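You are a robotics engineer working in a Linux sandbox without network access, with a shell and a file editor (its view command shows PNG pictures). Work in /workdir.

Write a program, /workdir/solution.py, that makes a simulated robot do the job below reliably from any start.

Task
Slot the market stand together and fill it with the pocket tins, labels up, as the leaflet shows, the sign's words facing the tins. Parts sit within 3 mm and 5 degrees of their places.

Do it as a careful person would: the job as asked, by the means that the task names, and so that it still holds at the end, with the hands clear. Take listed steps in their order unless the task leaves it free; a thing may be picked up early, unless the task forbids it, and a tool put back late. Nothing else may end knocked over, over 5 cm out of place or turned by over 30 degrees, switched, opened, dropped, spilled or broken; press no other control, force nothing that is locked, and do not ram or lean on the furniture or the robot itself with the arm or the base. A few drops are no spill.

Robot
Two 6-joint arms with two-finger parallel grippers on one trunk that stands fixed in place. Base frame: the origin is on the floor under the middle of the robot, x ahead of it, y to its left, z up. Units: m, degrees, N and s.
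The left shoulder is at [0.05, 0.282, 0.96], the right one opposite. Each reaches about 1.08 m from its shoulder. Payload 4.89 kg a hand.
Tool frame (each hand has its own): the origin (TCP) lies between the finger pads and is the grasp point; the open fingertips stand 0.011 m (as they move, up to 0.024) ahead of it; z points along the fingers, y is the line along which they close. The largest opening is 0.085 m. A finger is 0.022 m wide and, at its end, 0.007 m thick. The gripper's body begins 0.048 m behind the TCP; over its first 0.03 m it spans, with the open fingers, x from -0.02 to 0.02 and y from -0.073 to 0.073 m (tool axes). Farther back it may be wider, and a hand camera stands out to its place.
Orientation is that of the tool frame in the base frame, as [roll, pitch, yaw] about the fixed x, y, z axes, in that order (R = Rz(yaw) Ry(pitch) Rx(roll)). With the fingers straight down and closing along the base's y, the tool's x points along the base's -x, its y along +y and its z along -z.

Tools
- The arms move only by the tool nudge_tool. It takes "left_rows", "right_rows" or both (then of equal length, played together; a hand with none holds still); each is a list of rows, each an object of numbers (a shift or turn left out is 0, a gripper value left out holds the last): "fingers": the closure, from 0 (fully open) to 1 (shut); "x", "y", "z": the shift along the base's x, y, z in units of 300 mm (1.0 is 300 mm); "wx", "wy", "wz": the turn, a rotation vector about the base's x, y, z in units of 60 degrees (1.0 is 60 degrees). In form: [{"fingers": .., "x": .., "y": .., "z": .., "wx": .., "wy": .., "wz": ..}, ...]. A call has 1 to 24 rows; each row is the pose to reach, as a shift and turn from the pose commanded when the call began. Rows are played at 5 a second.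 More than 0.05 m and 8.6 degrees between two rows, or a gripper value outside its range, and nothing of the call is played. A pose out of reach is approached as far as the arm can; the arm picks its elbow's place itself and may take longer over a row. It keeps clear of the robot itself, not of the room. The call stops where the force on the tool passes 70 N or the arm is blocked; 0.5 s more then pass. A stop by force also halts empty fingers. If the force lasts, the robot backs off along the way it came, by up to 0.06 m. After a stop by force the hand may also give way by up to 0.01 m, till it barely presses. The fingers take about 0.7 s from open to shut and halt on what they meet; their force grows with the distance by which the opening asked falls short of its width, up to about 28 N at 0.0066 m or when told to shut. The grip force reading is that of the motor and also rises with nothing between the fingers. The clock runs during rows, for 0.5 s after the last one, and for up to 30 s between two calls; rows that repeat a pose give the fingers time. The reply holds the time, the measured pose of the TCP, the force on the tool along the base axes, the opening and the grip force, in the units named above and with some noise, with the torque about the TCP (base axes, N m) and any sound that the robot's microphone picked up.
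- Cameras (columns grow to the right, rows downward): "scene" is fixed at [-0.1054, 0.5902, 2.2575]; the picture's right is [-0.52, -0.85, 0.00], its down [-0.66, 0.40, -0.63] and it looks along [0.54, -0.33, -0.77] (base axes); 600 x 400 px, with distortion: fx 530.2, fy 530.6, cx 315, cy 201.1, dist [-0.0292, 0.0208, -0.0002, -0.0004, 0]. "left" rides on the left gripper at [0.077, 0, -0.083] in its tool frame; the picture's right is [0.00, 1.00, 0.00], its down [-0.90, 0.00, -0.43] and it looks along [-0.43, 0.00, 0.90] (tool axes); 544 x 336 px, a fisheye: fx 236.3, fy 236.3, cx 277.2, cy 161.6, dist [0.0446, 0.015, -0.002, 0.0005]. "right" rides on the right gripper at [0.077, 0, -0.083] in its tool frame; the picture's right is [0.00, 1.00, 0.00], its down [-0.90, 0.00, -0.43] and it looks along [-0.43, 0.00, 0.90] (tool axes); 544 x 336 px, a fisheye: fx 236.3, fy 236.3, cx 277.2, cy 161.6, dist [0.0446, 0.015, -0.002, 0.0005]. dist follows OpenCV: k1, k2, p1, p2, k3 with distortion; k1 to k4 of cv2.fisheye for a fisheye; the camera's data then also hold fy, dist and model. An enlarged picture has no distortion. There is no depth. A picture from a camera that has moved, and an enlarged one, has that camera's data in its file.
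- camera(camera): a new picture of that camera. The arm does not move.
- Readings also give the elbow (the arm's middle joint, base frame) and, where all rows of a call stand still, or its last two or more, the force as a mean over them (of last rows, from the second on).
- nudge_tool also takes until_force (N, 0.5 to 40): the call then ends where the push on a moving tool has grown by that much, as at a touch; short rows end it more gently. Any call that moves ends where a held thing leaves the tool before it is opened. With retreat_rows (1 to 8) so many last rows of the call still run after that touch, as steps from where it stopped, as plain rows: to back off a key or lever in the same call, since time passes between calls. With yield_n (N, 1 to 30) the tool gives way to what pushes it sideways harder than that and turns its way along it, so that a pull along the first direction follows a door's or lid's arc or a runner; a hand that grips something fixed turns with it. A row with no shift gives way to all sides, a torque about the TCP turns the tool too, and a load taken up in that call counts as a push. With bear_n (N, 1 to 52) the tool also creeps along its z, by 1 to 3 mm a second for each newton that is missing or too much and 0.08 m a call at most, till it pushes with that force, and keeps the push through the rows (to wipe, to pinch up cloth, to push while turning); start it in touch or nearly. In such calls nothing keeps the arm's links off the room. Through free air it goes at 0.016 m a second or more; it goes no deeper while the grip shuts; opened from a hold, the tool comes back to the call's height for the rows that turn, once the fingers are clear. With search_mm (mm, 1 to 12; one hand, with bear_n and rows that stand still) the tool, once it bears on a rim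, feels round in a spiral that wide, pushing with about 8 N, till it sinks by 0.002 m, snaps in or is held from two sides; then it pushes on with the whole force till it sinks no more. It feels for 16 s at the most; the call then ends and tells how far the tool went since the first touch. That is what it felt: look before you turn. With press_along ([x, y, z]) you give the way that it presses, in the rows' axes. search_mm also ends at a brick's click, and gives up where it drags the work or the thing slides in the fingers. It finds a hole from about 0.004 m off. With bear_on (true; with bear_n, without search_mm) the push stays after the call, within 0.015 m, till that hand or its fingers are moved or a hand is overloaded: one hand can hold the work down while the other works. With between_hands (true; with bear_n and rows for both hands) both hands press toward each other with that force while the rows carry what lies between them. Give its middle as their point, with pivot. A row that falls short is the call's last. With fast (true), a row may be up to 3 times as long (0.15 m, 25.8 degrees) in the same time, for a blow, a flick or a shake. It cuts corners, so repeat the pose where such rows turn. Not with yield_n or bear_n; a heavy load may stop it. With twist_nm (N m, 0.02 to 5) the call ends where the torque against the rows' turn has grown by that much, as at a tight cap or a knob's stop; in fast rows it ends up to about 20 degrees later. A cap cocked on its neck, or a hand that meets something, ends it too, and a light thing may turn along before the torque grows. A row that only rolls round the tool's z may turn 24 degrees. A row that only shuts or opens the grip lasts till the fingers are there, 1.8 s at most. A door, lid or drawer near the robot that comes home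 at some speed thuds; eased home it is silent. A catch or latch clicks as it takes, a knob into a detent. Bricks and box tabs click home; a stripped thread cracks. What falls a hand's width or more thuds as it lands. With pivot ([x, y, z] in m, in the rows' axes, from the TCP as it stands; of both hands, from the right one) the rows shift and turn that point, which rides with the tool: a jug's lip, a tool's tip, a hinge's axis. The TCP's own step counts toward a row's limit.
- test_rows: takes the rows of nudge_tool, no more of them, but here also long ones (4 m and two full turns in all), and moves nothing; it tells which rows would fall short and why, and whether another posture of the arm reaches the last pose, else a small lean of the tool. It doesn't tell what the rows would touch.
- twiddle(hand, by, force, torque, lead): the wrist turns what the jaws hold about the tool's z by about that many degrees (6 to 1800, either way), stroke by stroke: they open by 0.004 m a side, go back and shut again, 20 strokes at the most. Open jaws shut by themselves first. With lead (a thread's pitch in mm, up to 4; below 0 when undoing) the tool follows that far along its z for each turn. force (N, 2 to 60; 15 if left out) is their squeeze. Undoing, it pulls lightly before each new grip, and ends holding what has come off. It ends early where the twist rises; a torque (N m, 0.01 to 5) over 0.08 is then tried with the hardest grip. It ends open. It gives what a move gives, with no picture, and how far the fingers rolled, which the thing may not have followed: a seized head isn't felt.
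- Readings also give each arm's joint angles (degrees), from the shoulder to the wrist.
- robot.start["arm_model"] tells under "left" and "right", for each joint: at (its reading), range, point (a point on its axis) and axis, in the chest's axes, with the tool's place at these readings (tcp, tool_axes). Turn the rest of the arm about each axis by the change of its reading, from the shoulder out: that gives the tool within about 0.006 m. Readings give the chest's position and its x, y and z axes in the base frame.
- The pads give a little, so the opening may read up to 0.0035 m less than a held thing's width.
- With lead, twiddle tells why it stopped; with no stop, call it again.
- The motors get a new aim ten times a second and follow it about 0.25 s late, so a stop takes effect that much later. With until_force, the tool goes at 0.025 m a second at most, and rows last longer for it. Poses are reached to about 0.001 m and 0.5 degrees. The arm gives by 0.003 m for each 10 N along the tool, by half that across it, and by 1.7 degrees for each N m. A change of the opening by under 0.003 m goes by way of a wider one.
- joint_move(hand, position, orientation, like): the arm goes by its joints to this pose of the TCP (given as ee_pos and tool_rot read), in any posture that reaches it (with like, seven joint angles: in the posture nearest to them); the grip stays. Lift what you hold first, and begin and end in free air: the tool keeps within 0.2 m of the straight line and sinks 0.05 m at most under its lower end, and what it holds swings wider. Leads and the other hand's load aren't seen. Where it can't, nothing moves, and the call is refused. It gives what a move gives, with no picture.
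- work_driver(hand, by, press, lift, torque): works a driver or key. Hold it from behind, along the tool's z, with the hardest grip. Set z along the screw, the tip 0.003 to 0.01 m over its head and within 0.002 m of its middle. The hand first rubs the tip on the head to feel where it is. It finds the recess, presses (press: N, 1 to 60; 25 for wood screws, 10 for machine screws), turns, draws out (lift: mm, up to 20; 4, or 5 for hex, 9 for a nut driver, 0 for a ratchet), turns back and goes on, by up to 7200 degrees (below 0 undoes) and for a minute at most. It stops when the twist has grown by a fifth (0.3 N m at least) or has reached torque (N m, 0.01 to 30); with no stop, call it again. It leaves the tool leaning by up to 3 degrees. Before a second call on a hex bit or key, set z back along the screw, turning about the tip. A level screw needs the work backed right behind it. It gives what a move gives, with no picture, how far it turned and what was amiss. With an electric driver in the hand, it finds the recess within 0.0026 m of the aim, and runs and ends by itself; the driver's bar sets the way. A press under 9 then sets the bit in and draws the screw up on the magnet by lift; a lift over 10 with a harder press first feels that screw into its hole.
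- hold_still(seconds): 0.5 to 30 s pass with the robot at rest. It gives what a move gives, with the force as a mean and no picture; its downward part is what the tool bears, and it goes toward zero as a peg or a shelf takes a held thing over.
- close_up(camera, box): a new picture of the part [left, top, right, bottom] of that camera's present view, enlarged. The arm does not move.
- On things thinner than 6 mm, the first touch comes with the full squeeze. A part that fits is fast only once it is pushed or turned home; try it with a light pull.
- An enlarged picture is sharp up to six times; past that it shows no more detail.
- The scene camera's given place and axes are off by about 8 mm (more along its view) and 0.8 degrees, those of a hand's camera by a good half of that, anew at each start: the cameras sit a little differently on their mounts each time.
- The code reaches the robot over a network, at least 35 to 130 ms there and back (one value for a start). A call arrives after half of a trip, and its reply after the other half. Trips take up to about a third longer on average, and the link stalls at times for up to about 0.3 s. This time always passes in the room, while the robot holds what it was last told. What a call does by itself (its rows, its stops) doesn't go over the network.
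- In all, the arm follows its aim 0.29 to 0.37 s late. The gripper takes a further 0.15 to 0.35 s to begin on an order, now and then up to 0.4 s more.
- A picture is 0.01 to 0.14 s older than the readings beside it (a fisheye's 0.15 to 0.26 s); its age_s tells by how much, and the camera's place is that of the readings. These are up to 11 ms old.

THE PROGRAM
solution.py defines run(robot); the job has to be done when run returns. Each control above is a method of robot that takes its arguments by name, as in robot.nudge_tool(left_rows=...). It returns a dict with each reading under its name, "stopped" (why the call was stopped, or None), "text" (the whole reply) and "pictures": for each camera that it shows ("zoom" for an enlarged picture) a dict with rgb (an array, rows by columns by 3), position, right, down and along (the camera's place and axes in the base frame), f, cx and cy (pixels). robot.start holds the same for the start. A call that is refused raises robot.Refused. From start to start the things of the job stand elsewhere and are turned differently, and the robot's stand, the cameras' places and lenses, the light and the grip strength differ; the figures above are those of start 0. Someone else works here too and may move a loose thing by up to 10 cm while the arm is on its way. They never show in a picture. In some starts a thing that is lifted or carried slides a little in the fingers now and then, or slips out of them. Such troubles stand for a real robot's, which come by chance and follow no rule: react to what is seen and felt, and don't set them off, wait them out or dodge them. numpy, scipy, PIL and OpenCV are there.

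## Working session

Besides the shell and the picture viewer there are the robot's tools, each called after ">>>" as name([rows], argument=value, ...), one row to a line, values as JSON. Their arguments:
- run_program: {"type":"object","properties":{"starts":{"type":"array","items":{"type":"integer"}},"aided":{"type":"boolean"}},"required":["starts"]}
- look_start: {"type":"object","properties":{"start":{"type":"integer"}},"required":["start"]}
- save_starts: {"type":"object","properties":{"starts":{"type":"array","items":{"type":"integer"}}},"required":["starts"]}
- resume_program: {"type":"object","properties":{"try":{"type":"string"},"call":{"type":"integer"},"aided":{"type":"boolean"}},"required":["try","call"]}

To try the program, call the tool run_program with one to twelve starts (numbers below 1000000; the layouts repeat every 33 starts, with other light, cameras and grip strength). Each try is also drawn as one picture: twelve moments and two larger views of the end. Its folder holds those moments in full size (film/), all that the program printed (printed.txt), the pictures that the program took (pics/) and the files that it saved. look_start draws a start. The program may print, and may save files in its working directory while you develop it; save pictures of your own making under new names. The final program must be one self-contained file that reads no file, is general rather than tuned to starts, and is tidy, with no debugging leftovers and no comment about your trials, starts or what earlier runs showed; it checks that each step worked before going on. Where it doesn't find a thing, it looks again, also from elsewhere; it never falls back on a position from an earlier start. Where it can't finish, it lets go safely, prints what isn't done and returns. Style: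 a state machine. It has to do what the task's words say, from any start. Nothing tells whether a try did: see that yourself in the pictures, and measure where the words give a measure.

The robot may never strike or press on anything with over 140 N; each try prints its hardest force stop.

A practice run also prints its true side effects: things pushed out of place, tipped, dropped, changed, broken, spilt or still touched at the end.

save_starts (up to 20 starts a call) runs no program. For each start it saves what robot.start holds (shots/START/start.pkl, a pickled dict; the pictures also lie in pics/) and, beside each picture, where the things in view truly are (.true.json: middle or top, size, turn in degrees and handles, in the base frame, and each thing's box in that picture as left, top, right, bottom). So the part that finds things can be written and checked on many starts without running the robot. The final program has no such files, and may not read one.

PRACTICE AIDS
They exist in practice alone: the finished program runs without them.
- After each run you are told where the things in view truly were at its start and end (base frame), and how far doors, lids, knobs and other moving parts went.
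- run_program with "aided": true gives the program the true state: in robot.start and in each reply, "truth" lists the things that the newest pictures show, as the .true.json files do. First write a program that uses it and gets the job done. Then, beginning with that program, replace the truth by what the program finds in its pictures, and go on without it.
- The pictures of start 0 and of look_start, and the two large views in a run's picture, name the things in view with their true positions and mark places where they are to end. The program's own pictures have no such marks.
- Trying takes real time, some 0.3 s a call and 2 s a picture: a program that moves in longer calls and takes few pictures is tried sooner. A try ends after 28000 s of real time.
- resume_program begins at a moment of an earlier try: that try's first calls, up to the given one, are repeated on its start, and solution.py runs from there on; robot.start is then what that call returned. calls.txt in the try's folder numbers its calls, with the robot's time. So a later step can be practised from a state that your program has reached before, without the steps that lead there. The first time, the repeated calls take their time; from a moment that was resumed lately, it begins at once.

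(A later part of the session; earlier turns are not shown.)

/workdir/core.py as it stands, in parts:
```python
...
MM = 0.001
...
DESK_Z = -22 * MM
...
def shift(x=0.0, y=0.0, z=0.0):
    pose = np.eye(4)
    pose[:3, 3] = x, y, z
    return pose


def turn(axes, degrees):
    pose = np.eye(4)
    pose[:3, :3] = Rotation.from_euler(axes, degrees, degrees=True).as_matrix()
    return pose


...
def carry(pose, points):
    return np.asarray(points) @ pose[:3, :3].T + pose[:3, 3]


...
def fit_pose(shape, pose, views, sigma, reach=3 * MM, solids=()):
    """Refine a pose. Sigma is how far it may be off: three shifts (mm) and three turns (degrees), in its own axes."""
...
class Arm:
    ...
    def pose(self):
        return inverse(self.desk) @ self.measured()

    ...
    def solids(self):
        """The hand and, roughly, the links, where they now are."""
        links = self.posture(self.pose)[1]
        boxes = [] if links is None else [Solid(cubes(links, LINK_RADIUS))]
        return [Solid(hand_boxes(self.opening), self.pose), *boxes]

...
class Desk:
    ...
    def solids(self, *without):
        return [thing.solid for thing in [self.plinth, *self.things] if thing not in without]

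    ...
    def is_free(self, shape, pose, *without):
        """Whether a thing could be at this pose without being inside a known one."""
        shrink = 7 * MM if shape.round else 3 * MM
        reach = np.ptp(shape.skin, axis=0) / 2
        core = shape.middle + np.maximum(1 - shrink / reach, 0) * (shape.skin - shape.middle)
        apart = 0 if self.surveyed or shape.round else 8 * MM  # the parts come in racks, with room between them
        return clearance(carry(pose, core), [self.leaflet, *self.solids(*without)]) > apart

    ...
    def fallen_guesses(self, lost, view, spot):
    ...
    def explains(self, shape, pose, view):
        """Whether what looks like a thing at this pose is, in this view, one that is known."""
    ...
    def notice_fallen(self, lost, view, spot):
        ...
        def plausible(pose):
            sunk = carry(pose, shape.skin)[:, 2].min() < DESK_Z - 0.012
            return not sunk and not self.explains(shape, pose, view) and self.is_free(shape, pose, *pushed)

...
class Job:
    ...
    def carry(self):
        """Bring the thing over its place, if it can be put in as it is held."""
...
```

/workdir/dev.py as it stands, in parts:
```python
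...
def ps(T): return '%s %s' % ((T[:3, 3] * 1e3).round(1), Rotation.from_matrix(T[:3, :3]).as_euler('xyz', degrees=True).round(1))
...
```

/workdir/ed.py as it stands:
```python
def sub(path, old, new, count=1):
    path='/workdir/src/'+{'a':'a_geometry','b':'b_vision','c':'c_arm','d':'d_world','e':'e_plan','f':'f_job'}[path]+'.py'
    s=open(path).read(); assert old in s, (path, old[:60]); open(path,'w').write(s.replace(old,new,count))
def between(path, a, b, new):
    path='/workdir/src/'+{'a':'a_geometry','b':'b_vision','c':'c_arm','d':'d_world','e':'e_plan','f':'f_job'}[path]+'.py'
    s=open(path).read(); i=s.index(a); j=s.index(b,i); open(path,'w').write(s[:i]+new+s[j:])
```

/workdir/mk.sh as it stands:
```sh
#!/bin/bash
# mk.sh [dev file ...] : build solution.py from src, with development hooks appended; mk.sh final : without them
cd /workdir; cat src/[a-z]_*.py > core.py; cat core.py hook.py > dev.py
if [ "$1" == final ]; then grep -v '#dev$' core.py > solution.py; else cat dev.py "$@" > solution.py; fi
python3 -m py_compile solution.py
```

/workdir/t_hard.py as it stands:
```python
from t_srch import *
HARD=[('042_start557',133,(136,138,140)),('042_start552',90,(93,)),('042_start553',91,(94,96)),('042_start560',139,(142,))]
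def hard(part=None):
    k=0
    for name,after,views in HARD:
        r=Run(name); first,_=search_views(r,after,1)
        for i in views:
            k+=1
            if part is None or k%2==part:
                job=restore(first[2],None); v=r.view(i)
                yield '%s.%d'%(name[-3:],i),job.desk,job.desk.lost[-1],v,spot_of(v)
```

View /workdir/pics/m.png

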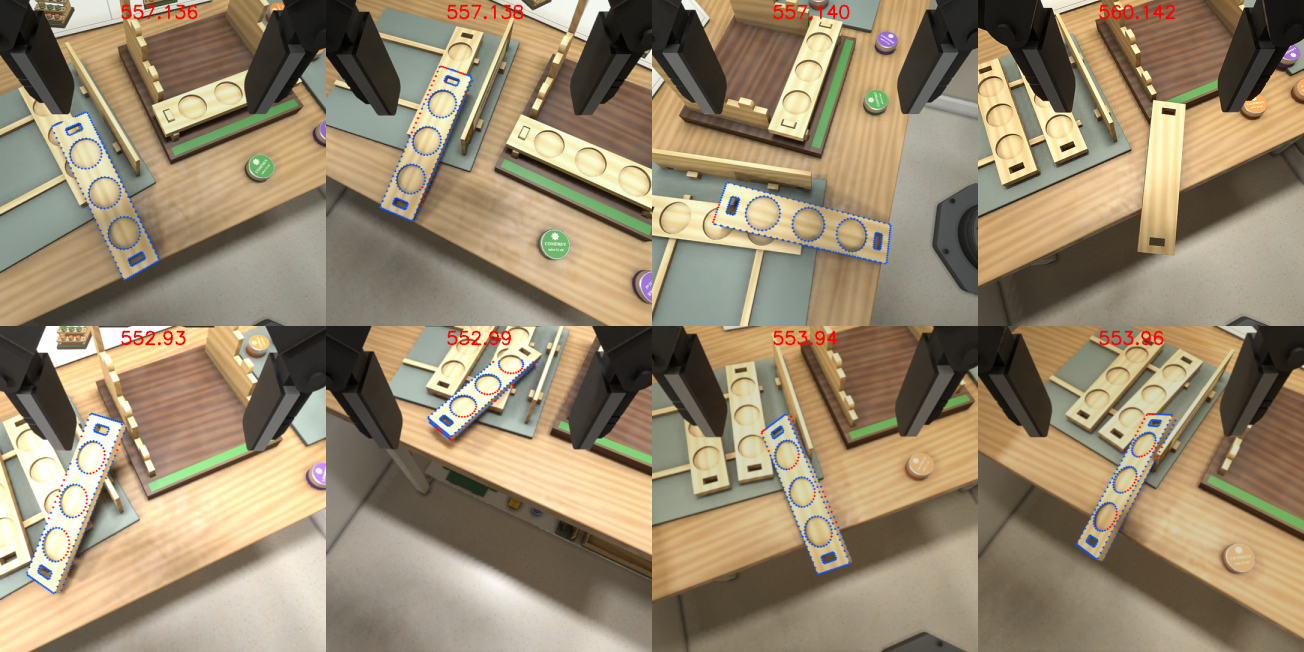

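```bash
cd /workdir && cat > _t.py <<'EOF'
from t_hard import *
import t_hard
t_hard.HARD[:]=[('042_start560',139,(142,))]
for name,D,lost,v,spot in hard():
    shape=lost.shape; solids=D.solids(); sig=(15,15,15,12,12,12)
    F=sorted((fit_pose(shape,g,[v],sig,10*MM,solids) for g in D.fallen_guesses(lost,v,spot)),key=lambda f:-f.merit)
    def show(F):
      for f in F[:12]: print(re.sub(' +',' ','%s %.2f %d'%(ps(f.pose),f.support,f.count)),D.explains(shape,f.pose,v),D.is_free(shape,f.pose,*[t for t in D.things if not t.place]),'%.0f'%(1e3*carry(f.pose,shape.skin)[:,2].min()))
    show(F)
    F=[f for f in F if not D.explains(shape,f.pose,v)][:8]
    L=[shift(*shape.middle)@turn(a,d)@shift(*-shape.middle) for a,d in zip('xxxyy',(0,-10,10,-10,10))]
    print(); show(sorted((fit_pose(shape,f.pose@l,[v],sig,10*MM,solids) for f in F for l in L),key=lambda f:-f.merit))
EOF
python3 _t.py; grep -n "DROP\|truly\|shelf" runs/042_start560/*.txt | head -5; ls runs/042_start560
```

```text
[-209.3 136.6 -6. ] [-178.3 -9.4 -31.2] 1.00 163 False True -36
[-209.3 136.6 -5.7] [-178.3 -9.2 -31.2] 1.00 163 False True -36
[-207.4 136.3 -16.6] [ 3.9 -9.2 -31.2] 0.66 164 False True -37
[-207.6 136. -16.8] [ 1.9 -9.3 -31.2] 0.66 163 False True -36
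[-207.6 136. -16.6] [ 1.8 -9.2 -31.2] 0.66 163 False True -36
[-207.7 135.8 -16.7] [ 0.1 -9.2 -31.3] 0.66 162 False True -35
[-208.5 137.3 -2.4] [ -7.3 -15.7 -30.2] 0.52 128 False True -36
[-16.7 251. 0.4] [ 0.9 -1.8 0.7] 0.72 91 True True -4
[-208.7 136.5 -2.2] [ 2.3 -14.3 -31.6] 0.46 114 False True -31
[-59.3 203.3 65.4] [-34. -23.8 3.3] 0.50 92 False True 6
[-18.1 249.8 23.7] [-178.5 -8.9 0. ] 0.75 59 True True -5
[-19.8 250.7 19.7] [ 1.2 -24.8 0.2] 0.71 60 False True -29

[-209.3 136.6 -6. ] [-178.1 -9.3 -31.2] 1.00 163 False True -36
[-209.4 136.6 -6.1] [-178.4 -9.5 -31.2] 0.99 163 False True -37
[-209.4 136.6 -6.1] [-177.8 -9.5 -31.2] 0.99 163 False True -37
[-209.4 136.7 -6.3] [-178.4 -9.7 -31.2] 0.99 163 False True -37
[-209.4 136.6 -6.1] [-178.4 -9.5 -31.2] 0.99 163 False True -37
[-209.4 136.6 -6.1] [-177.8 -9.5 -31.2] 0.99 163 False True -37
[-209.4 136.7 -6.3] [-178.4 -9.7 -31.2] 0.99 163 False True -37
[-209.3 136.7 -6.1] [-178.9 -9.5 -31.2] 0.99 162 False True -36
[-209.3 136.6 -6. ] [-178.2 -9.4 -31.2] 0.99 162 False True -36
[-209.3 136.7 -6.1] [-178.8 -9.5 -31.2] 0.99 162 False True -36
[-207.6 136. -16.8] [ 1.9 -9.4 -31.2] 0.66 164 False True -36
[-207.6 136. -16.8] [ 1.8 -9.4 -31.2] 0.66 163 False True -36
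runs/042_start560/log.txt:30:2|29 86s candidate shelf [ -25.4 -298.6   -5.6] [0.  0.  5.7] 0.21 55
runs/042_start560/log.txt:31:2|29 86s candidate shelf [ -26.2 -286.1   -4.6] [ 0.  -0.  -1.9] 0.18 47
runs/042_start560/log.txt:80:2|36 102s candidate shelf [-16.9 329.5  -5.1] [-0.   0.   0.5] 0.98 261
runs/042_start560/log.txt:81:1|36 102s found shelf  [-16.9 329.5  -5.1] [-0.   0.   0.5] 0.98 261
runs/042_start560/log.txt:82:2|36 102s candidate shelf [-17.6 407.6  -5.3] [-0.   0.   0.5] 0.96 254
calls.txt
film
film.png
log.txt
pics
printed.txt
record.pkl
solution.py
```

```bash
cd /workdir && cat > _e.py <<'EOF'
from ed import *
sub('d',"""            sunk = carry(pose, shape.skin)[:, 2].min() < DESK_Z - 0.012
""","""            x, _, z = carry(pose, shape.skin).T
            sunk = ((z < DESK_Z - 0.012) & (shape.round | (x > -0.2))).any()  # a part may dip over the desk's edge
""")
EOF
python3 _e.py && ./mk.sh && python3 t_srch.py m1 042_start560:139:1; ./mk.sh exp12.py
```

```text
042_start560 142 lost [-177.  158.   92.] spot [-179.  158.] 16s found fallen shelf [-209.3 136.6 -6. ] [-178.1 -9.3 -31.2] 1.00 163
```

>>> run_program(starts=[550,551,552,553,554,555,556,557,558,559,560,561])

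```text
start 550: the program ran to its end; ended at 436 s after 165 calls; force stops 0; side effects: none; picture: runs/043_start550/film.png
truly, at the start (base frame, m): stand plinth middle [0.838, 0.002, 0.751], turned -90.0 degrees; stepped side middle [0.837, -0.368, 0.825], turned -90.0 degrees; stepped side middle [0.837, -0.42, 0.825], turned -90.0 degrees; tin shelf middle [0.828, 0.41, 0.762], turned 4.0 degrees; calendula pocket tin middle [0.655, -0.3, 0.749], turned 90.0 degrees; calendula pocket tin middle [0.841, -0.475, 0.749], turned 40.0 degrees; calendula pocket tin middle [0.913, -0.19, 0.758], turned -16.0 degrees; tin shelf middle [0.834, 0.332, 0.762], turned 4.0 degrees; comfrey pocket tin middle [0.662, -0.209, 0.749], turned -70.0 degrees; comfrey pocket tin middle [0.65, -0.135, 0.749], turned 31.0 degrees; comfrey pocket tin middle [0.913, -0.25, 0.758], turned 84.0 degrees; tin shelf middle [0.839, 0.254, 0.762], turned 4.0 degrees; lavender pocket tin middle [0.654, 0.049, 0.749], turned -123.0 degrees; lavender pocket tin middle [0.747, -0.181, 0.758], turned 2.0 degrees; lavender pocket tin middle [0.759, -0.313, 0.758], turned -100.0 degrees; green sign middle [0.844, 0.184, 0.78], turned 4.0 degrees
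truly, at the end (base frame, m): stand plinth middle [0.838, 0.002, 0.751], turned -90.0 degrees; stepped side middle [0.846, 0.099, 0.824], turned -90.0 degrees; stepped side middle [0.845, -0.097, 0.824], turned -90.0 degrees; tin shelf middle [0.774, 0.002, 0.787], turned -90.0 degrees; calendula pocket tin middle [0.655, -0.3, 0.749], turned 90.0 degrees; calendula pocket tin middle [0.841, -0.475, 0.749], turned 40.0 degrees; calendula pocket tin middle [0.913, -0.19, 0.758], turned -16.0 degrees; tin shelf middle [0.833, 0.002, 0.817], turned -90.0 degrees; comfrey pocket tin middle [0.662, -0.209, 0.749], turned -70.0 degrees; comfrey pocket tin middle [0.65, -0.135, 0.749], turned 31.0 degrees; comfrey pocket tin middle [0.913, -0.25, 0.758], turned 84.0 degrees; tin shelf middle [0.672, 0.119, 0.756], turned -78.0 degrees; lavender pocket tin middle [0.636, 0.046, 0.749], turned -132.0 degrees; lavender pocket tin middle [0.747, -0.181, 0.758], turned 2.0 degrees; lavender pocket tin middle [0.759, -0.313, 0.758], turned -100.0 degrees; green sign middle [0.845, 0.184, 0.78], turned 4.0 degrees
86 188s DROP lowest shelf row 18 of 32 [-179.4  -16.7   79.7] [  3.1  -9.9 -57.6]
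118 266s DROP middle shelf row 11 of 24 [-104.6  -21.8  100.8] [ -0.1  -0.2 -63.3]
150 346s DROP top shelf row 13 of 27 [-104.3  -28.6  117.2] [  0.1  -0.1 -58.1]
Not done: top shelf
165 436s cpu 139 s

start 551: the program ran to its end; ended at 473 s after 196 calls; force stops 0; side effects: none; picture: runs/043_start551/film.png
truly, at the start (base frame, m): stand plinth middle [0.838, 0.002, 0.751], turned -90.0 degrees; stepped side middle [0.837, -0.368, 0.825], turned -90.0 degrees; stepped side middle [0.837, -0.42, 0.825], turned -90.0 degrees; tin shelf middle [0.823, 0.408, 0.762], turned -5.0 degrees; calendula pocket tin middle [0.736, -0.165, 0.758], turned -24.0 degrees; calendula pocket tin middle [0.644, -0.185, 0.749], turned 4.0 degrees; calendula pocket tin middle [0.666, -0.019, 0.749], turned 128.0 degrees; tin shelf middle [0.816, 0.33, 0.762], turned -5.0 degrees; comfrey pocket tin middle [0.739, -0.298, 0.758], turned 111.0 degrees; comfrey pocket tin middle [0.744, -0.508, 0.749], turned -175.0 degrees; comfrey pocket tin middle [0.913, -0.25, 0.758], turned 84.0 degrees; tin shelf middle [0.809, 0.252, 0.762], turned -5.0 degrees; lavender pocket tin middle [0.817, -0.231, 0.758], turned 159.0 degrees; lavender pocket tin middle [0.652, -0.359, 0.749], turned 21.0 degrees; lavender pocket tin middle [0.913, -0.31, 0.758], turned -176.0 degrees; green sign middle [0.803, 0.183, 0.78], turned -5.0 degrees
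truly, at the end (base frame, m): stand plinth middle [0.838, 0.002, 0.751], turned -90.0 degrees; stepped side middle [0.845, 0.1, 0.824], turned -90.0 degrees; stepped side middle [0.845, -0.096, 0.824], turned -90.0 degrees; tin shelf middle [0.775, 0.002, 0.787], turned -90.0 degrees; calendula pocket tin middle [0.736, -0.165, 0.758], turned -24.0 degrees; calendula pocket tin middle [0.644, -0.185, 0.749], turned 4.0 degrees; calendula pocket tin middle [0.666, -0.019, 0.749], turned 128.0 degrees; tin shelf middle [0.833, 0.002, 0.817], turned -90.0 degrees; comfrey pocket tin middle [0.739, -0.298, 0.758], turned 111.0 degrees; comfrey pocket tin middle [0.744, -0.508, 0.749], turned -175.0 degrees; comfrey pocket tin middle [0.913, -0.25, 0.758], turned 84.0 degrees; tin shelf middle [0.891, 0.001, 0.847], turned 90.0 degrees; lavender pocket tin middle [0.817, -0.231, 0.758], turned 159.0 degrees; lavender pocket tin middle [0.652, -0.359, 0.749], turned 21.0 degrees; lavender pocket tin middle [0.913, -0.31, 0.758], turned -176.0 degrees; green sign middle [0.802, 0.183, 0.78], turned -5.0 degrees
93 201s DROP lowest shelf row 11 of 22 [-52.1 -25.4 109. ] [ -0.3   0.  -56.7]
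125 280s DROP middle shelf row 10 of 23 [-63.7 -14.9  97.4] [ -0.1  -0.3 -51.1]
157 360s DROP top shelf row 6 of 24 [-62.5  40.6  90.2] [ -0.1  -0.  -16.5]
The stand is assembled and filled.
196 473s cpu 106 s

start 552: the program ran to its end; ended at 433 s after 182 calls; force stops 0; side effects: none; picture: runs/043_start552/film.png
truly, at the start (base frame, m): stand plinth middle [0.888, 0.002, 0.751], turned -90.0 degrees; stepped side middle [0.887, -0.368, 0.825], turned -90.0 degrees; stepped side middle [0.887, -0.42, 0.825], turned -90.0 degrees; tin shelf middle [0.854, 0.4, 0.762], turned 6.0 degrees; calendula pocket tin middle [0.883, -0.25, 0.758], turned -90.0 degrees; calendula pocket tin middle [0.702, -0.374, 0.749], turned 78.0 degrees; calendula pocket tin middle [0.963, -0.19, 0.758], turned -16.0 degrees; tin shelf middle [0.862, 0.323, 0.762], turned 6.0 degrees; comfrey pocket tin middle [0.85, -0.179, 0.758], turned -89.0 degrees; comfrey pocket tin middle [0.805, -0.27, 0.758], turned 50.0 degrees; comfrey pocket tin middle [0.963, -0.25, 0.758], turned 84.0 degrees; tin shelf middle [0.871, 0.245, 0.762], turned 6.0 degrees; lavender pocket tin middle [0.741, -0.216, 0.756], turned 90.0 degrees; lavender pocket tin middle [0.693, -0.142, 0.749], turned -51.0 degrees; lavender pocket tin middle [0.963, -0.31, 0.758], turned -176.0 degrees; green sign middle [0.879, 0.176, 0.78], turned 6.0 degrees
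truly, at the end (base frame, m): stand plinth middle [0.888, 0.002, 0.751], turned -90.0 degrees; stepped side middle [0.896, 0.1, 0.824], turned -90.0 degrees; stepped side middle [0.895, -0.096, 0.824], turned -90.0 degrees; tin shelf middle [0.824, 0.002, 0.787], turned -90.0 degrees; calendula pocket tin middle [0.883, -0.25, 0.758], turned -90.0 degrees; calendula pocket tin middle [0.702, -0.374, 0.749], turned 78.0 degrees; calendula pocket tin middle [0.963, -0.19, 0.758], turned -16.0 degrees; tin shelf middle [0.883, 0.001, 0.817], turned 90.0 degrees; comfrey pocket tin middle [0.85, -0.179, 0.758], turned -89.0 degrees; comfrey pocket tin middle [0.805, -0.27, 0.758], turned 50.0 degrees; comfrey pocket tin middle [0.963, -0.25, 0.758], turned 84.0 degrees; tin shelf middle [0.804, 0.24, 0.762], turned 10.0 degrees; lavender pocket tin middle [0.74, -0.216, 0.756], turned 90.0 degrees; lavender pocket tin middle [0.693, -0.142, 0.749], turned -51.0 degrees; lavender pocket tin middle [0.963, -0.31, 0.758], turned -176.0 degrees; green sign middle [0.88, 0.176, 0.78], turned 6.0 degrees
98 219s DROP lowest shelf row 11 of 22 [-83.3  -8.7 106.4] [ -0.2  -0.3 116.5]
130 300s DROP middle shelf row 10 of 24 [-90.   10.7  94. ] [  0.6   0.1 -56.2]
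162 383s DROP top shelf row 12 of 27 [-105.     3.8  106.7] [  0.5   0.1 -48. ]
Not done: top shelf
182 433s cpu 103 s

start 553: the program ran to its end; ended at 1167 s after 266 calls; force stops 0; side effects: none; picture: runs/043_start553/film.png
truly, at the start (base frame, m): stand plinth middle [0.838, 0.002, 0.751], turned -90.0 degrees; stepped side middle [0.837, -0.368, 0.825], turned -90.0 degrees; stepped side middle [0.837, -0.42, 0.825], turned -90.0 degrees; tin shelf middle [0.834, 0.409, 0.762], turned -4.0 degrees; calendula pocket tin middle [0.813, -0.236, 0.758], turned -11.0 degrees; calendula pocket tin middle [0.648, 0.027, 0.749], turned -54.0 degrees; calendula pocket tin middle [0.913, -0.19, 0.758], turned -16.0 degrees; tin shelf middle [0.829, 0.331, 0.762], turned -4.0 degrees; comfrey pocket tin middle [0.753, -0.19, 0.758], turned 10.0 degrees; comfrey pocket tin middle [0.69, -0.339, 0.756], turned -119.0 degrees; comfrey pocket tin middle [0.913, -0.25, 0.758], turned 84.0 degrees; tin shelf middle [0.824, 0.254, 0.762], turned -4.0 degrees; lavender pocket tin middle [0.661, -0.27, 0.749], turned 168.0 degrees; lavender pocket tin middle [0.775, -0.315, 0.758], turned -2.0 degrees; lavender pocket tin middle [0.667, -0.134, 0.749], turned -100.0 degrees; green sign middle [0.819, 0.184, 0.78], turned -4.0 degrees
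truly, at the end (base frame, m): stand plinth middle [0.838, 0.002, 0.751], turned -90.0 degrees; stepped side middle [0.846, 0.1, 0.824], turned -90.0 degrees; stepped side middle [0.845, -0.096, 0.824], turned -90.0 degrees; tin shelf middle [0.774, 0.002, 0.787], turned -90.0 degrees; calendula pocket tin middle [0.813, -0.236, 0.758], turned -11.0 degrees; calendula pocket tin middle [0.648, 0.027, 0.749], turned -54.0 degrees; calendula pocket tin middle [0.913, -0.19, 0.758], turned -16.0 degrees; tin shelf middle [0.833, 0.002, 0.817], turned -90.0 degrees; comfrey pocket tin middle [0.753, -0.19, 0.758], turned 10.0 degrees; comfrey pocket tin middle [0.69, -0.339, 0.756], turned -119.0 degrees; comfrey pocket tin middle [0.913, -0.25, 0.758], turned 84.0 degrees; tin shelf middle [0.733, 0.234, 0.78], turned -20.0 degrees; lavender pocket tin middle [0.661, -0.27, 0.749], turned 168.0 degrees; lavender pocket tin middle [0.775, -0.315, 0.758], turned -2.0 degrees; lavender pocket tin middle [0.667, -0.134, 0.749], turned -100.0 degrees; green sign middle [0.819, 0.184, 0.78], turned -4.0 degrees
114 254s DROP lowest shelf row 13 of 32 [-145.2   32.7   80.5] [  1.2 -18.6 -19. ]
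148 337s DROP middle shelf row 10 of 23 [-77.5 -21.5  98.2] [  0.2  -0.1 -54.9]
181 418s DROP top shelf row 8 of 24 [-104.3   34.8   91.5] [ -0.4  -0.2 -21.4]
Not done: top shelf
266 1167s cpu 707 s

start 554: the program ran to its end; ended at 431 s after 193 calls; force stops 0; side effects: none; picture: runs/043_start554/film.png
truly, at the start (base frame, m): stand plinth middle [0.838, 0.002, 0.751], turned -90.0 degrees; stepped side middle [0.837, -0.368, 0.825], turned -90.0 degrees; stepped side middle [0.837, -0.42, 0.825], turned -90.0 degrees; tin shelf middle [0.84, 0.394, 0.762], turned -2.0 degrees; calendula pocket tin middle [0.645, -0.28, 0.749], turned -146.0 degrees; calendula pocket tin middle [0.652, -0.355, 0.749], turned 41.0 degrees; calendula pocket tin middle [0.913, -0.19, 0.758], turned -16.0 degrees; tin shelf middle [0.837, 0.316, 0.762], turned -2.0 degrees; comfrey pocket tin middle [0.651, -0.053, 0.749], turned 39.0 degrees; comfrey pocket tin middle [0.822, -0.191, 0.758], turned 155.0 degrees; comfrey pocket tin middle [0.913, -0.25, 0.758], turned 84.0 degrees; tin shelf middle [0.834, 0.238, 0.762], turned -2.0 degrees; lavender pocket tin middle [0.663, -0.142, 0.749], turned 105.0 degrees; lavender pocket tin middle [0.765, -0.261, 0.758], turned -156.0 degrees; lavender pocket tin middle [1.013, -0.263, 0.749], turned -22.0 degrees; green sign middle [0.831, 0.168, 0.78], turned -2.0 degrees
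truly, at the end (base frame, m): stand plinth middle [0.838, 0.002, 0.751], turned -90.0 degrees; stepped side middle [0.846, 0.1, 0.824], turned -90.0 degrees; stepped side middle [0.846, -0.096, 0.824], turned -90.0 degrees; tin shelf middle [0.775, 0.002, 0.787], turned -90.0 degrees; calendula pocket tin middle [0.645, -0.28, 0.749], turned -146.0 degrees; calendula pocket tin middle [0.652, -0.355, 0.749], turned 41.0 degrees; calendula pocket tin middle [0.913, -0.19, 0.758], turned -16.0 degrees; tin shelf middle [0.833, 0.002, 0.817], turned -90.0 degrees; comfrey pocket tin middle [0.651, -0.053, 0.749], turned 39.0 degrees; comfrey pocket tin middle [0.822, -0.191, 0.758], turned 155.0 degrees; comfrey pocket tin middle [0.913, -0.25, 0.758], turned 84.0 degrees; tin shelf middle [0.891, 0.002, 0.847], turned -90.0 degrees; lavender pocket tin middle [0.663, -0.142, 0.749], turned 105.0 degrees; lavender pocket tin middle [0.765, -0.261, 0.758], turned -156.0 degrees; lavender pocket tin middle [1.013, -0.263, 0.749], turned -22.0 degrees; green sign middle [0.831, 0.168, 0.78], turned -2.0 degrees
104 234s DROP lowest shelf row 19 of 32 [-144.   173.9   78. ] [-0.8 -6.4 -4.4]
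Refused: row 1 steps farther than a row can; nothing moved
135 296s DROP middle shelf row 10 of 24 [-94.7  20.9  93.6] [ -0.3  -0.1 -45.2]
167 377s DROP top shelf row 11 of 27 [-105.2   15.   103.9] [  0.3   0.  -34.5]
The stand is assembled and filled.
192 431s cpu 72 s

start 555: the program ran to its end; ended at 393 s after 160 calls; force stops 0; side effects: none; picture: runs/043_start555/film.png
truly, at the start (base frame, m): stand plinth middle [0.888, 0.002, 0.751], turned -90.0 degrees; stepped side middle [0.887, -0.368, 0.825], turned -90.0 degrees; stepped side middle [0.887, -0.42, 0.825], turned -90.0 degrees; tin shelf middle [0.854, 0.408, 0.762], turned 4.0 degrees; calendula pocket tin middle [0.702, -0.279, 0.749], turned 59.0 degrees; calendula pocket tin middle [0.778, -0.205, 0.758], turned 15.0 degrees; calendula pocket tin middle [0.963, -0.19, 0.758], turned -16.0 degrees; tin shelf middle [0.86, 0.33, 0.762], turned 4.0 degrees; comfrey pocket tin middle [0.741, -0.389, 0.756], turned -49.0 degrees; comfrey pocket tin middle [0.707, -0.148, 0.749], turned 53.0 degrees; comfrey pocket tin middle [0.963, -0.25, 0.758], turned 84.0 degrees; tin shelf middle [0.866, 0.252, 0.762], turned 4.0 degrees; lavender pocket tin middle [0.883, -0.19, 0.758], turned 110.0 degrees; lavender pocket tin middle [0.691, 0.043, 0.749], turned 92.0 degrees; lavender pocket tin middle [0.963, -0.31, 0.758], turned -176.0 degrees; green sign middle [0.871, 0.182, 0.78], turned 4.0 degrees
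truly, at the end (base frame, m): stand plinth middle [0.888, 0.002, 0.751], turned -90.0 degrees; stepped side middle [0.896, 0.1, 0.824], turned -90.0 degrees; stepped side middle [0.896, -0.096, 0.824], turned -90.0 degrees; tin shelf middle [0.825, 0.001, 0.787], turned -90.0 degrees; calendula pocket tin middle [0.702, -0.279, 0.749], turned 59.0 degrees; calendula pocket tin middle [0.778, -0.205, 0.758], turned 15.0 degrees; calendula pocket tin middle [0.963, -0.19, 0.758], turned -16.0 degrees; tin shelf middle [0.722, 0.117, 0.756], turned -77.0 degrees; comfrey pocket tin middle [0.741, -0.389, 0.756], turned -49.0 degrees; comfrey pocket tin middle [0.707, -0.148, 0.749], turned 53.0 degrees; comfrey pocket tin middle [0.963, -0.25, 0.758], turned 84.0 degrees; tin shelf middle [0.883, 0.001, 0.817], turned -90.0 degrees; lavender pocket tin middle [0.883, -0.19, 0.758], turned 110.0 degrees; lavender pocket tin middle [0.691, 0.043, 0.749], turned 92.0 degrees; lavender pocket tin middle [0.963, -0.31, 0.758], turned -176.0 degrees; green sign middle [0.871, 0.182, 0.78], turned 4.0 degrees
88 190s DROP lowest shelf row 18 of 32 [-164.5  -28.3   79.3] [  3.2  -8.7 -60.1]
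123 268s DROP middle shelf row 12 of 24 [-91.5 -30.  100.6] [ -0.    0.2 -65.9]
Not done: top shelf
160 393s cpu 115 s

start 556: the program ran to its end; ended at 452 s after 195 calls; force stops 0; side effects: none; picture: runs/043_start556/film.png
truly, at the start (base frame, m): stand plinth middle [0.888, 0.002, 0.751], turned -90.0 degrees; stepped side middle [0.87, -0.376, 0.825], turned -97.0 degrees; stepped side middle [0.864, -0.427, 0.825], turned -97.0 degrees; tin shelf middle [0.887, 0.387, 0.762], turned -3.0 degrees; calendula pocket tin middle [0.882, -0.258, 0.758], turned -97.0 degrees; calendula pocket tin middle [0.728, -0.287, 0.755], turned 26.0 degrees; calendula pocket tin middle [0.969, -0.209, 0.758], turned -23.0 degrees; tin shelf middle [0.882, 0.309, 0.762], turned -3.0 degrees; comfrey pocket tin middle [0.707, 0.055, 0.749], turned -37.0 degrees; comfrey pocket tin middle [0.712, -0.366, 0.754], turned -150.0 degrees; comfrey pocket tin middle [0.88, -0.197, 0.758], turned 159.0 degrees; tin shelf middle [0.878, 0.231, 0.762], turned -3.0 degrees; lavender pocket tin middle [0.806, -0.214, 0.758], turned -103.0 degrees; lavender pocket tin middle [0.749, -0.186, 0.757], turned 83.0 degrees; lavender pocket tin middle [0.953, -0.328, 0.758], turned 177.0 degrees; green sign middle [0.874, 0.161, 0.78], turned -3.0 degrees
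truly, at the end (base frame, m): stand plinth middle [0.888, 0.002, 0.751], turned -90.0 degrees; stepped side middle [0.896, -0.096, 0.824], turned -90.0 degrees; stepped side middle [0.896, 0.1, 0.824], turned -90.0 degrees; tin shelf middle [0.825, 0.002, 0.787], turned -90.0 degrees; calendula pocket tin middle [0.882, -0.259, 0.758], turned -98.0 degrees; calendula pocket tin middle [0.728, -0.287, 0.755], turned 26.0 degrees; calendula pocket tin middle [0.969, -0.21, 0.758], turned -24.0 degrees; tin shelf middle [0.883, 0.001, 0.817], turned 90.0 degrees; comfrey pocket tin middle [0.707, 0.055, 0.749], turned -37.0 degrees; comfrey pocket tin middle [0.712, -0.366, 0.754], turned -151.0 degrees; comfrey pocket tin middle [0.88, -0.198, 0.758], turned 159.0 degrees; tin shelf middle [0.94, 0.002, 0.847], turned 90.0 degrees; lavender pocket tin middle [0.806, -0.215, 0.758], turned -103.0 degrees; lavender pocket tin middle [0.749, -0.186, 0.756], turned 83.0 degrees; lavender pocket tin middle [0.953, -0.329, 0.758], turned 176.0 degrees; green sign middle [0.874, 0.161, 0.78], turned -3.0 degrees
92 198s DROP lowest shelf row 17 of 32 [-155.8   -6.1   80.6] [  2.9 -12.5 -42.5]
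130 281s DROP middle shelf row 10 of 24 [-90.7  18.1  95.2] [  0.2   0.1 -45.9]
164 364s DROP top shelf row 10 of 26 [-103.    13.9  101.9] [  0.2   0.  -33.5]
The stand is assembled and filled.
195 452s cpu 104 s

start 557: the program ran to its end; ended at 410 s after 176 calls; force stops 0; side effects: none; picture: runs/043_start557/film.png
truly, at the start (base frame, m): stand plinth middle [0.838, 0.002, 0.751], turned -90.0 degrees; stepped side middle [0.837, -0.368, 0.825], turned -90.0 degrees; stepped side middle [0.837, -0.42, 0.825], turned -90.0 degrees; tin shelf middle [0.803, 0.411, 0.762], turned 8.0 degrees; calendula pocket tin middle [0.815, -0.197, 0.758], turned -136.0 degrees; calendula pocket tin middle [0.663, -0.332, 0.749], turned -164.0 degrees; calendula pocket tin middle [0.913, -0.19, 0.758], turned -16.0 degrees; tin shelf middle [0.813, 0.334, 0.762], turned 8.0 degrees; comfrey pocket tin middle [0.659, -0.001, 0.749], turned -66.0 degrees; comfrey pocket tin middle [0.833, -0.31, 0.758], turned 47.0 degrees; comfrey pocket tin middle [0.913, -0.25, 0.758], turned 84.0 degrees; tin shelf middle [0.824, 0.257, 0.762], turned 8.0 degrees; lavender pocket tin middle [0.666, -0.133, 0.749], turned 153.0 degrees; lavender pocket tin middle [0.75, -0.322, 0.758], turned -122.0 degrees; lavender pocket tin middle [1.012, -0.32, 0.749], turned 47.0 degrees; green sign middle [0.833, 0.187, 0.78], turned 8.0 degrees
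truly, at the end (base frame, m): stand plinth middle [0.838, 0.002, 0.751], turned -90.0 degrees; stepped side middle [0.845, 0.1, 0.824], turned -90.0 degrees; stepped side middle [0.845, -0.096, 0.824], turned -90.0 degrees; tin shelf middle [0.774, 0.002, 0.787], turned -90.0 degrees; calendula pocket tin middle [0.815, -0.197, 0.758], turned -136.0 degrees; calendula pocket tin middle [0.663, -0.332, 0.749], turned -164.0 degrees; calendula pocket tin middle [0.913, -0.19, 0.758], turned -16.0 degrees; tin shelf middle [0.833, 0.002, 0.817], turned -90.0 degrees; comfrey pocket tin middle [0.659, -0.001, 0.749], turned -66.0 degrees; comfrey pocket tin middle [0.833, -0.31, 0.758], turned 47.0 degrees; comfrey pocket tin middle [0.913, -0.25, 0.758], turned 84.0 degrees; tin shelf middle [0.89, 0.002, 0.847], turned -90.0 degrees; lavender pocket tin middle [0.666, -0.133, 0.749], turned 153.0 degrees; lavender pocket tin middle [0.75, -0.322, 0.758], turned -122.0 degrees; lavender pocket tin middle [1.012, -0.32, 0.749], turned 47.0 degrees; green sign middle [0.834, 0.188, 0.78], turned 8.0 degrees
87 185s DROP lowest shelf row 16 of 32 [-171.    21.1   80.4] [  3.  -13.8 -47.5]
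119 260s DROP middle shelf row 10 of 25 [-88.7  13.7  96.4] [  0.3  -0.  -53.5]
152 341s DROP top shelf row 12 of 27 [-105.2   -3.9  111.3] [  0.4   0.  -51. ]
The stand is assembled and filled.
176 410s cpu 98 s

start 558: the program ran to its end; ended at 345 s after 130 calls; force stops 0; side effects: none; picture: runs/043_start558/film.png
truly, at the start (base frame, m): stand plinth middle [0.665, -0.52, 0.751], turned -135.0 degrees; stepped side middle [0.402, -0.781, 0.825], turned -135.0 degrees; stepped side middle [0.366, -0.818, 0.825], turned -135.0 degrees; tin shelf middle [0.936, -0.224, 0.762], turned -46.0 degrees; calendula pocket tin middle [0.483, -0.695, 0.758], turned -135.0 degrees; calendula pocket tin middle [0.374, -0.684, 0.758], turned -165.0 degrees; calendula pocket tin middle [0.582, -0.709, 0.758], turned -61.0 degrees; tin shelf middle [0.88, -0.278, 0.762], turned -46.0 degrees; comfrey pocket tin middle [0.469, -0.596, 0.758], turned -35.0 degrees; comfrey pocket tin middle [0.384, -0.535, 0.749], turned -157.0 degrees; comfrey pocket tin middle [0.54, -0.752, 0.758], turned 39.0 degrees; tin shelf middle [0.824, -0.332, 0.762], turned -46.0 degrees; lavender pocket tin middle [0.481, -0.469, 0.749], turned -30.0 degrees; lavender pocket tin middle [0.426, -0.639, 0.758], turned 102.0 degrees; lavender pocket tin middle [0.497, -0.794, 0.758], turned 139.0 degrees; green sign middle [0.773, -0.381, 0.78], turned -46.0 degrees
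truly, at the end (base frame, m): stand plinth middle [0.665, -0.52, 0.751], turned -135.0 degrees; stepped side middle [0.739, -0.456, 0.824], turned -135.0 degrees; stepped side middle [0.6, -0.595, 0.824], turned -135.0 degrees; tin shelf middle [0.619, -0.475, 0.787], turned 45.0 degrees; calendula pocket tin middle [0.483, -0.695, 0.758], turned -135.0 degrees; calendula pocket tin middle [0.374, -0.684, 0.758], turned -165.0 degrees; calendula pocket tin middle [0.582, -0.709, 0.758], turned -61.0 degrees; tin shelf middle [0.776, -0.322, 0.773], turned -37.0 degrees; comfrey pocket tin middle [0.469, -0.596, 0.758], turned -35.0 degrees; comfrey pocket tin middle [0.384, -0.535, 0.749], turned -157.0 degrees; comfrey pocket tin middle [0.54, -0.752, 0.758], turned 39.0 degrees; tin shelf middle [0.824, -0.332, 0.762], turned -47.0 degrees; lavender pocket tin middle [0.481, -0.469, 0.749], turned -30.0 degrees; lavender pocket tin middle [0.426, -0.639, 0.758], turned 102.0 degrees; lavender pocket tin middle [0.497, -0.794, 0.758], turned 139.0 degrees; green sign middle [0.774, -0.38, 0.78], turned -46.0 degrees
79 178s DROP lowest shelf row 11 of 21 [-24.3 -15.7 107. ] [-0.  -0.1 54.8]
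115 264s DROP middle shelf row 6 of 24 [-27.9  27.8  85.4] [ 0.1 -0.1 26.9]
Not done: middle shelf, top shelf
130 345s cpu 108 s

start 559: the program ran to its end; ended at 463 s after 194 calls; force stops 0; side effects: none; picture: runs/043_start559/film.png
truly, at the start (base frame, m): stand plinth middle [0.838, 0.002, 0.751], turned -90.0 degrees; stepped side middle [0.837, -0.368, 0.825], turned -90.0 degrees; stepped side middle [0.837, -0.42, 0.825], turned -90.0 degrees; tin shelf middle [0.808, 0.405, 0.762], turned 7.0 degrees; calendula pocket tin middle [0.833, -0.25, 0.758], turned -90.0 degrees; calendula pocket tin middle [0.645, -0.185, 0.749], turned -110.0 degrees; calendula pocket tin middle [0.913, -0.19, 0.758], turned -16.0 degrees; tin shelf middle [0.818, 0.327, 0.762], turned 7.0 degrees; comfrey pocket tin middle [0.649, -0.27, 0.749], turned -113.0 degrees; comfrey pocket tin middle [0.833, -0.31, 0.758], turned 47.0 degrees; comfrey pocket tin middle [0.913, -0.25, 0.758], turned 84.0 degrees; tin shelf middle [0.828, 0.25, 0.762], turned 7.0 degrees; lavender pocket tin middle [0.753, -0.196, 0.758], turned 95.0 degrees; lavender pocket tin middle [0.765, -0.307, 0.758], turned 72.0 degrees; lavender pocket tin middle [0.691, -0.338, 0.756], turned -160.0 degrees; green sign middle [0.837, 0.18, 0.78], turned 7.0 degrees
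truly, at the end (base frame, m): stand plinth middle [0.838, 0.002, 0.751], turned -90.0 degrees; stepped side middle [0.845, 0.1, 0.824], turned -90.0 degrees; stepped side middle [0.844, -0.096, 0.824], turned -90.0 degrees; tin shelf middle [0.774, 0.002, 0.787], turned -90.0 degrees; calendula pocket tin middle [0.833, -0.25, 0.758], turned -90.0 degrees; calendula pocket tin middle [0.645, -0.185, 0.749], turned -110.0 degrees; calendula pocket tin middle [0.913, -0.19, 0.758], turned -16.0 degrees; tin shelf middle [0.832, 0.002, 0.817], turned -91.0 degrees; comfrey pocket tin middle [0.649, -0.27, 0.749], turned -113.0 degrees; comfrey pocket tin middle [0.833, -0.31, 0.758], turned 47.0 degrees; comfrey pocket tin middle [0.913, -0.25, 0.758], turned 84.0 degrees; tin shelf middle [0.89, 0.002, 0.847], turned 90.0 degrees; lavender pocket tin middle [0.753, -0.196, 0.758], turned 95.0 degrees; lavender pocket tin middle [0.765, -0.307, 0.758], turned 72.0 degrees; lavender pocket tin middle [0.691, -0.338, 0.756], turned -160.0 degrees; green sign middle [0.837, 0.181, 0.78], turned 7.0 degrees
87 188s DROP lowest shelf row 18 of 32 [-179.5   -3.7   79.6] [  3.3 -10.1 -61.3]
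119 265s DROP middle shelf row 10 of 25 [-85.6  27.7  93.8] [  0.3   0.  -49.9]
154 349s DROP top shelf row 14 of 28 [-103.   -25.2  117.1] [  0.2  -0.3 -61.2]
The stand is assembled and filled.
194 463s cpu 105 s

start 560: the program ran to its end; ended at 522 s after 216 calls; force stops 0; side effects: none; picture: runs/043_start560/film.png
truly, at the start (base frame, m): stand plinth middle [0.888, -0.048, 0.751], turned -90.0 degrees; stepped side middle [0.898, -0.408, 0.825], turned -88.0 degrees; stepped side middle [0.9, -0.46, 0.825], turned -88.0 degrees; tin shelf middle [0.873, 0.36, 0.762], turned 0.0 degrees; calendula pocket tin middle [0.717, -0.342, 0.749], turned 155.0 degrees; calendula pocket tin middle [0.71, -0.199, 0.749], turned 93.0 degrees; calendula pocket tin middle [0.723, -0.1, 0.749], turned -106.0 degrees; tin shelf middle [0.874, 0.282, 0.762], turned 0.0 degrees; comfrey pocket tin middle [0.709, -0.274, 0.749], turned 88.0 degrees; comfrey pocket tin middle [0.888, -0.261, 0.758], turned 97.0 degrees; comfrey pocket tin middle [0.969, -0.287, 0.758], turned 86.0 degrees; tin shelf middle [0.874, 0.204, 0.762], turned 0.0 degrees; lavender pocket tin middle [0.784, -0.208, 0.758], turned 95.0 degrees; lavender pocket tin middle [0.838, -0.327, 0.758], turned 9.0 degrees; lavender pocket tin middle [0.972, -0.347, 0.758], turned -174.0 degrees; green sign middle [0.875, 0.134, 0.78], turned 0.0 degrees
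truly, at the end (base frame, m): stand plinth middle [0.888, -0.048, 0.751], turned -90.0 degrees; stepped side middle [0.894, 0.05, 0.824], turned -90.0 degrees; stepped side middle [0.895, -0.146, 0.824], turned -90.0 degrees; tin shelf middle [0.823, -0.049, 0.787], turned 90.0 degrees; calendula pocket tin middle [0.717, -0.342, 0.749], turned 155.0 degrees; calendula pocket tin middle [0.71, -0.199, 0.749], turned 93.0 degrees; calendula pocket tin middle [0.723, -0.1, 0.749], turned -106.0 degrees; tin shelf middle [0.882, -0.048, 0.817], turned -90.0 degrees; comfrey pocket tin middle [0.709, -0.274, 0.749], turned 88.0 degrees; comfrey pocket tin middle [0.888, -0.262, 0.758], turned 97.0 degrees; comfrey pocket tin middle [0.969, -0.287, 0.758], turned 86.0 degrees; tin shelf middle [0.94, -0.049, 0.847], turned 90.0 degrees; lavender pocket tin middle [0.784, -0.209, 0.758], turned 95.0 degrees; lavender pocket tin middle [0.838, -0.328, 0.758], turned 9.0 degrees; lavender pocket tin middle [0.972, -0.347, 0.758], turned -174.0 degrees; green sign middle [0.875, 0.134, 0.78], turned 1.0 degrees
103 224s DROP lowest shelf row 16 of 31 [-161.2    7.2   78.5] [  1.2  -7.  -41. ]
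153 343s DROP middle shelf row 10 of 23 [-84.   -8.7  98.7] [  0.2  -0.4 -56.4]
189 438s DROP top shelf row 5 of 22 [-16.5 -14.9  94.5] [-0.1 -0.4 26.4]
The stand is assembled and filled.
216 522s cpu 118 s

start 561: the program ran to its end; ended at 428 s after 177 calls; force stops 0; side effects: none; picture: runs/043_start561/film.png
truly, at the start (base frame, m): stand plinth middle [0.838, 0.002, 0.751], turned -90.0 degrees; stepped side middle [0.837, -0.368, 0.825], turned -90.0 degrees; stepped side middle [0.837, -0.42, 0.825], turned -90.0 degrees; tin shelf middle [0.831, 0.391, 0.762], turned -2.0 degrees; calendula pocket tin middle [0.659, -0.327, 0.749], turned 8.0 degrees; calendula pocket tin middle [0.65, -0.254, 0.749], turned -79.0 degrees; calendula pocket tin middle [0.913, -0.19, 0.758], turned -16.0 degrees; tin shelf middle [0.827, 0.313, 0.762], turned -2.0 degrees; comfrey pocket tin middle [0.729, -0.168, 0.758], turned 1.0 degrees; comfrey pocket tin middle [0.808, -0.184, 0.758], turned 25.0 degrees; comfrey pocket tin middle [0.913, -0.25, 0.758], turned 84.0 degrees; tin shelf middle [0.824, 0.235, 0.762], turned -2.0 degrees; lavender pocket tin middle [0.661, 0.027, 0.749], turned -20.0 degrees; lavender pocket tin middle [0.759, -0.297, 0.758], turned 113.0 degrees; lavender pocket tin middle [0.913, -0.31, 0.758], turned -176.0 degrees; green sign middle [0.821, 0.165, 0.78], turned -2.0 degrees
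truly, at the end (base frame, m): stand plinth middle [0.838, 0.002, 0.751], turned -90.0 degrees; stepped side middle [0.846, 0.1, 0.824], turned -90.0 degrees; stepped side middle [0.845, -0.096, 0.824], turned -90.0 degrees; tin shelf middle [0.774, 0.002, 0.787], turned -90.0 degrees; calendula pocket tin middle [0.659, -0.327, 0.749], turned 8.0 degrees; calendula pocket tin middle [0.65, -0.254, 0.749], turned -79.0 degrees; calendula pocket tin middle [0.913, -0.19, 0.758], turned -16.0 degrees; tin shelf middle [0.833, 0.001, 0.817], turned -90.0 degrees; comfrey pocket tin middle [0.729, -0.168, 0.758], turned 1.0 degrees; comfrey pocket tin middle [0.808, -0.184, 0.758], turned 25.0 degrees; comfrey pocket tin middle [0.913, -0.25, 0.758], turned 84.0 degrees; tin shelf middle [0.891, 0.001, 0.847], turned 90.0 degrees; lavender pocket tin middle [0.658, 0.026, 0.749], turned -21.0 degrees; lavender pocket tin middle [0.759, -0.297, 0.758], turned 113.0 degrees; lavender pocket tin middle [0.913, -0.31, 0.758], turned -176.0 degrees; green sign middle [0.821, 0.167, 0.78], turned -2.0 degrees
88 194s DROP lowest shelf row 16 of 32 [-153.     1.6   79.8] [  3.1 -12.6 -41.2]
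120 272s DROP middle shelf row 12 of 24 [-94.9 -17.9  99.7] [  0.3   0.1 -58.8]
152 352s DROP top shelf row 13 of 26 [-84.1 -26.7 116.5] [  0.    0.1 -53.9]
The stand is assembled and filled.
177 428s cpu 103 s
```

```bash
cd /workdir && cat lg.sh; for s in 550 555; do echo "== $s"; grep -v '^2|' runs/043_start$s/log.txt | tail -22 | cut -c1-170 | sed 's/  */ /g'; done
```

```text
#!/bin/bash
# lg.sh run [grep pattern] : the level 0/1 log of a run
d=$(ls -d /workdir/runs/$1* | tail -1); grep -h '^[01]|' $d/log.txt | cut -c3- | grep -v ' == ' | grep -E "${2:-.}" | sed -e 's/  */ /g' -e 's/\[ /[/g' -e "s/np.float64//g" -e "s/np.int64//g"
== 550
1|156 355s == DRAG
1|156 355s == SEARCH
1|158 381s found fallen shelf [-168.5 116.1 -0.9] [-155. -0.1 -78.2] 1.00 164
1|158 381s == CHOOSE
1|158 381s top shelf cost inf False
1|158 381s == DRAG
1|158 381s == SEARCH
1|160 396s found fallen shelf [-168.6 115.8 -3.9] [-155.2 -1.2 -78.1] 0.96 174
1|160 396s == CHOOSE
1|160 396s top shelf cost inf False
1|160 396s == DRAG
1|160 396s == SEARCH
1|162 410s found fallen shelf [-168.1 117.1 -2.3] [-157.7 -1.1 -78.4] 1.00 164
1|162 410s == CHOOSE
1|162 410s top shelf cost inf False
1|162 410s == DRAG
1|162 410s == SEARCH
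1|164 422s found fallen shelf [-168.1 116.3 -1.2] [-155. -0.1 -78.1] 1.00 164
1|164 422s == CHOOSE
1|164 422s == FINISH
1|165 436s == REPORT
0|165 436s cpu 139 s
== 555
1|151 322s == DRAG
1|151 322s == SEARCH
1|153 336s found fallen shelf [-166.2 111.2 -10.5] [ 25.3 -0.3 -77.4] 1.00 245
1|153 336s == CHOOSE
1|153 336s top shelf cost inf False
1|153 336s == DRAG
1|153 336s == SEARCH
1|155 351s found fallen shelf [-166.5 111. -11.5] [ 25.7 -0.6 -77.3] 0.97 256
1|155 351s == CHOOSE
1|155 351s top shelf cost inf False
1|155 351s == DRAG
1|155 351s == SEARCH
1|157 366s found fallen shelf [-167. 110.9 -10.6] [ 23.6 -0.4 -77.4] 1.00 245
1|157 366s == CHOOSE
1|157 366s top shelf cost inf False
1|157 366s == DRAG
1|157 366s == SEARCH
1|159 379s found fallen shelf [-165.9 111.4 -10.2] [ 25.3 -0.4 -77.4] 0.99 245
1|159 379s == CHOOSE
1|159 379s == FINISH
1|160 393s == REPORT
0|160 393s cpu 115 s
```

```bash
cd /workdir && for s in 552 558; do echo "== $s"; grep -v '^2|' runs/043_start$s/log.txt | tail -16 | cut -c1-170 | sed 's/  */ /g'; done; echo == 553; grep -v '^2|' runs/043_start553/log.txt | awk '/DROP top/{f=1} f' | head -24 | cut -c1-170 | sed 's/  */ /g'
```

```text
== 552
1|172 404s found shelf [-81. 218.6 -7.9] [ 0.1 0.1 -170.1] 0.69 172
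1|172 404s == CHOOSE
1|172 404s top shelf cost inf False
1|172 404s == DRAG
1|172 404s == SEARCH
1|174 409s found shelf [-82.8 219.3 -3.6] [-0.1 -0.2 10.9] 0.73 194
1|174 409s == CHOOSE
1|174 409s top shelf cost inf False
1|174 409s == DRAG
1|176 419s drag left [-5.7 29.5 -0. ] [ 0.1 0.5 28.8] [179.9 -0.1 180. ] [-0.1 -0.6 1.1]
1|179 425s == SEARCH
1|181 427s found shelf [-86.1 238.1 -9.6] [ 0. 0. 11.7] 0.70 186
1|181 427s == CHOOSE
1|181 427s == FINISH
1|182 433s == REPORT
0|182 433s cpu 103 s
== 558
1|123 298s == SEARCH
1|125 315s found shelf [-21.9 246. -4.2] [ 0. -0. -1.9] 0.90 140
1|125 315s == CHOOSE
1|125 315s middle shelf cost inf False
1|125 315s == DRAG
1|125 315s == SEARCH
1|127 323s found fallen shelf [-62.1 221.5 6.3] [25.6 -4.9 7.7] 0.80 195
1|127 323s == CHOOSE
1|127 323s middle shelf cost inf False
1|127 323s == DRAG
1|127 323s == SEARCH
1|129 339s found shelf [-21. 245.5 -4.5] [ -0. 0. 178.1] 0.96 132
1|129 339s == CHOOSE
1|129 339s == FINISH
1|130 345s == REPORT
0|130 345s cpu 108 s
== 553
0|181 418s DROP top shelf row 8 of 24 [-104.3 34.8 91.5] [ -0.4 -0.2 -21.4]
1|184 422s HALTED the held thing left the tool
1|184 422s == RECOVER
1|185 424s == SEARCH
1|201 547s == CHOOSE
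1|201 547s top shelf cost inf False
1|201 547s == DRAG
1|201 547s == SEARCH
1|217 700s == CHOOSE
1|217 700s top shelf cost inf False
1|217 700s == DRAG
1|217 700s == SEARCH
1|233 857s == CHOOSE
1|233 857s top shelf cost inf False
1|233 857s == DRAG
1|233 857s == SEARCH
1|249 997s == CHOOSE
1|249 997s top shelf cost inf False
1|249 997s == DRAG
1|249 997s == SEARCH
1|265 1142s == CHOOSE
1|265 1142s == FINISH
1|266 1167s == REPORT
0|266 1167s cpu 707 s
```

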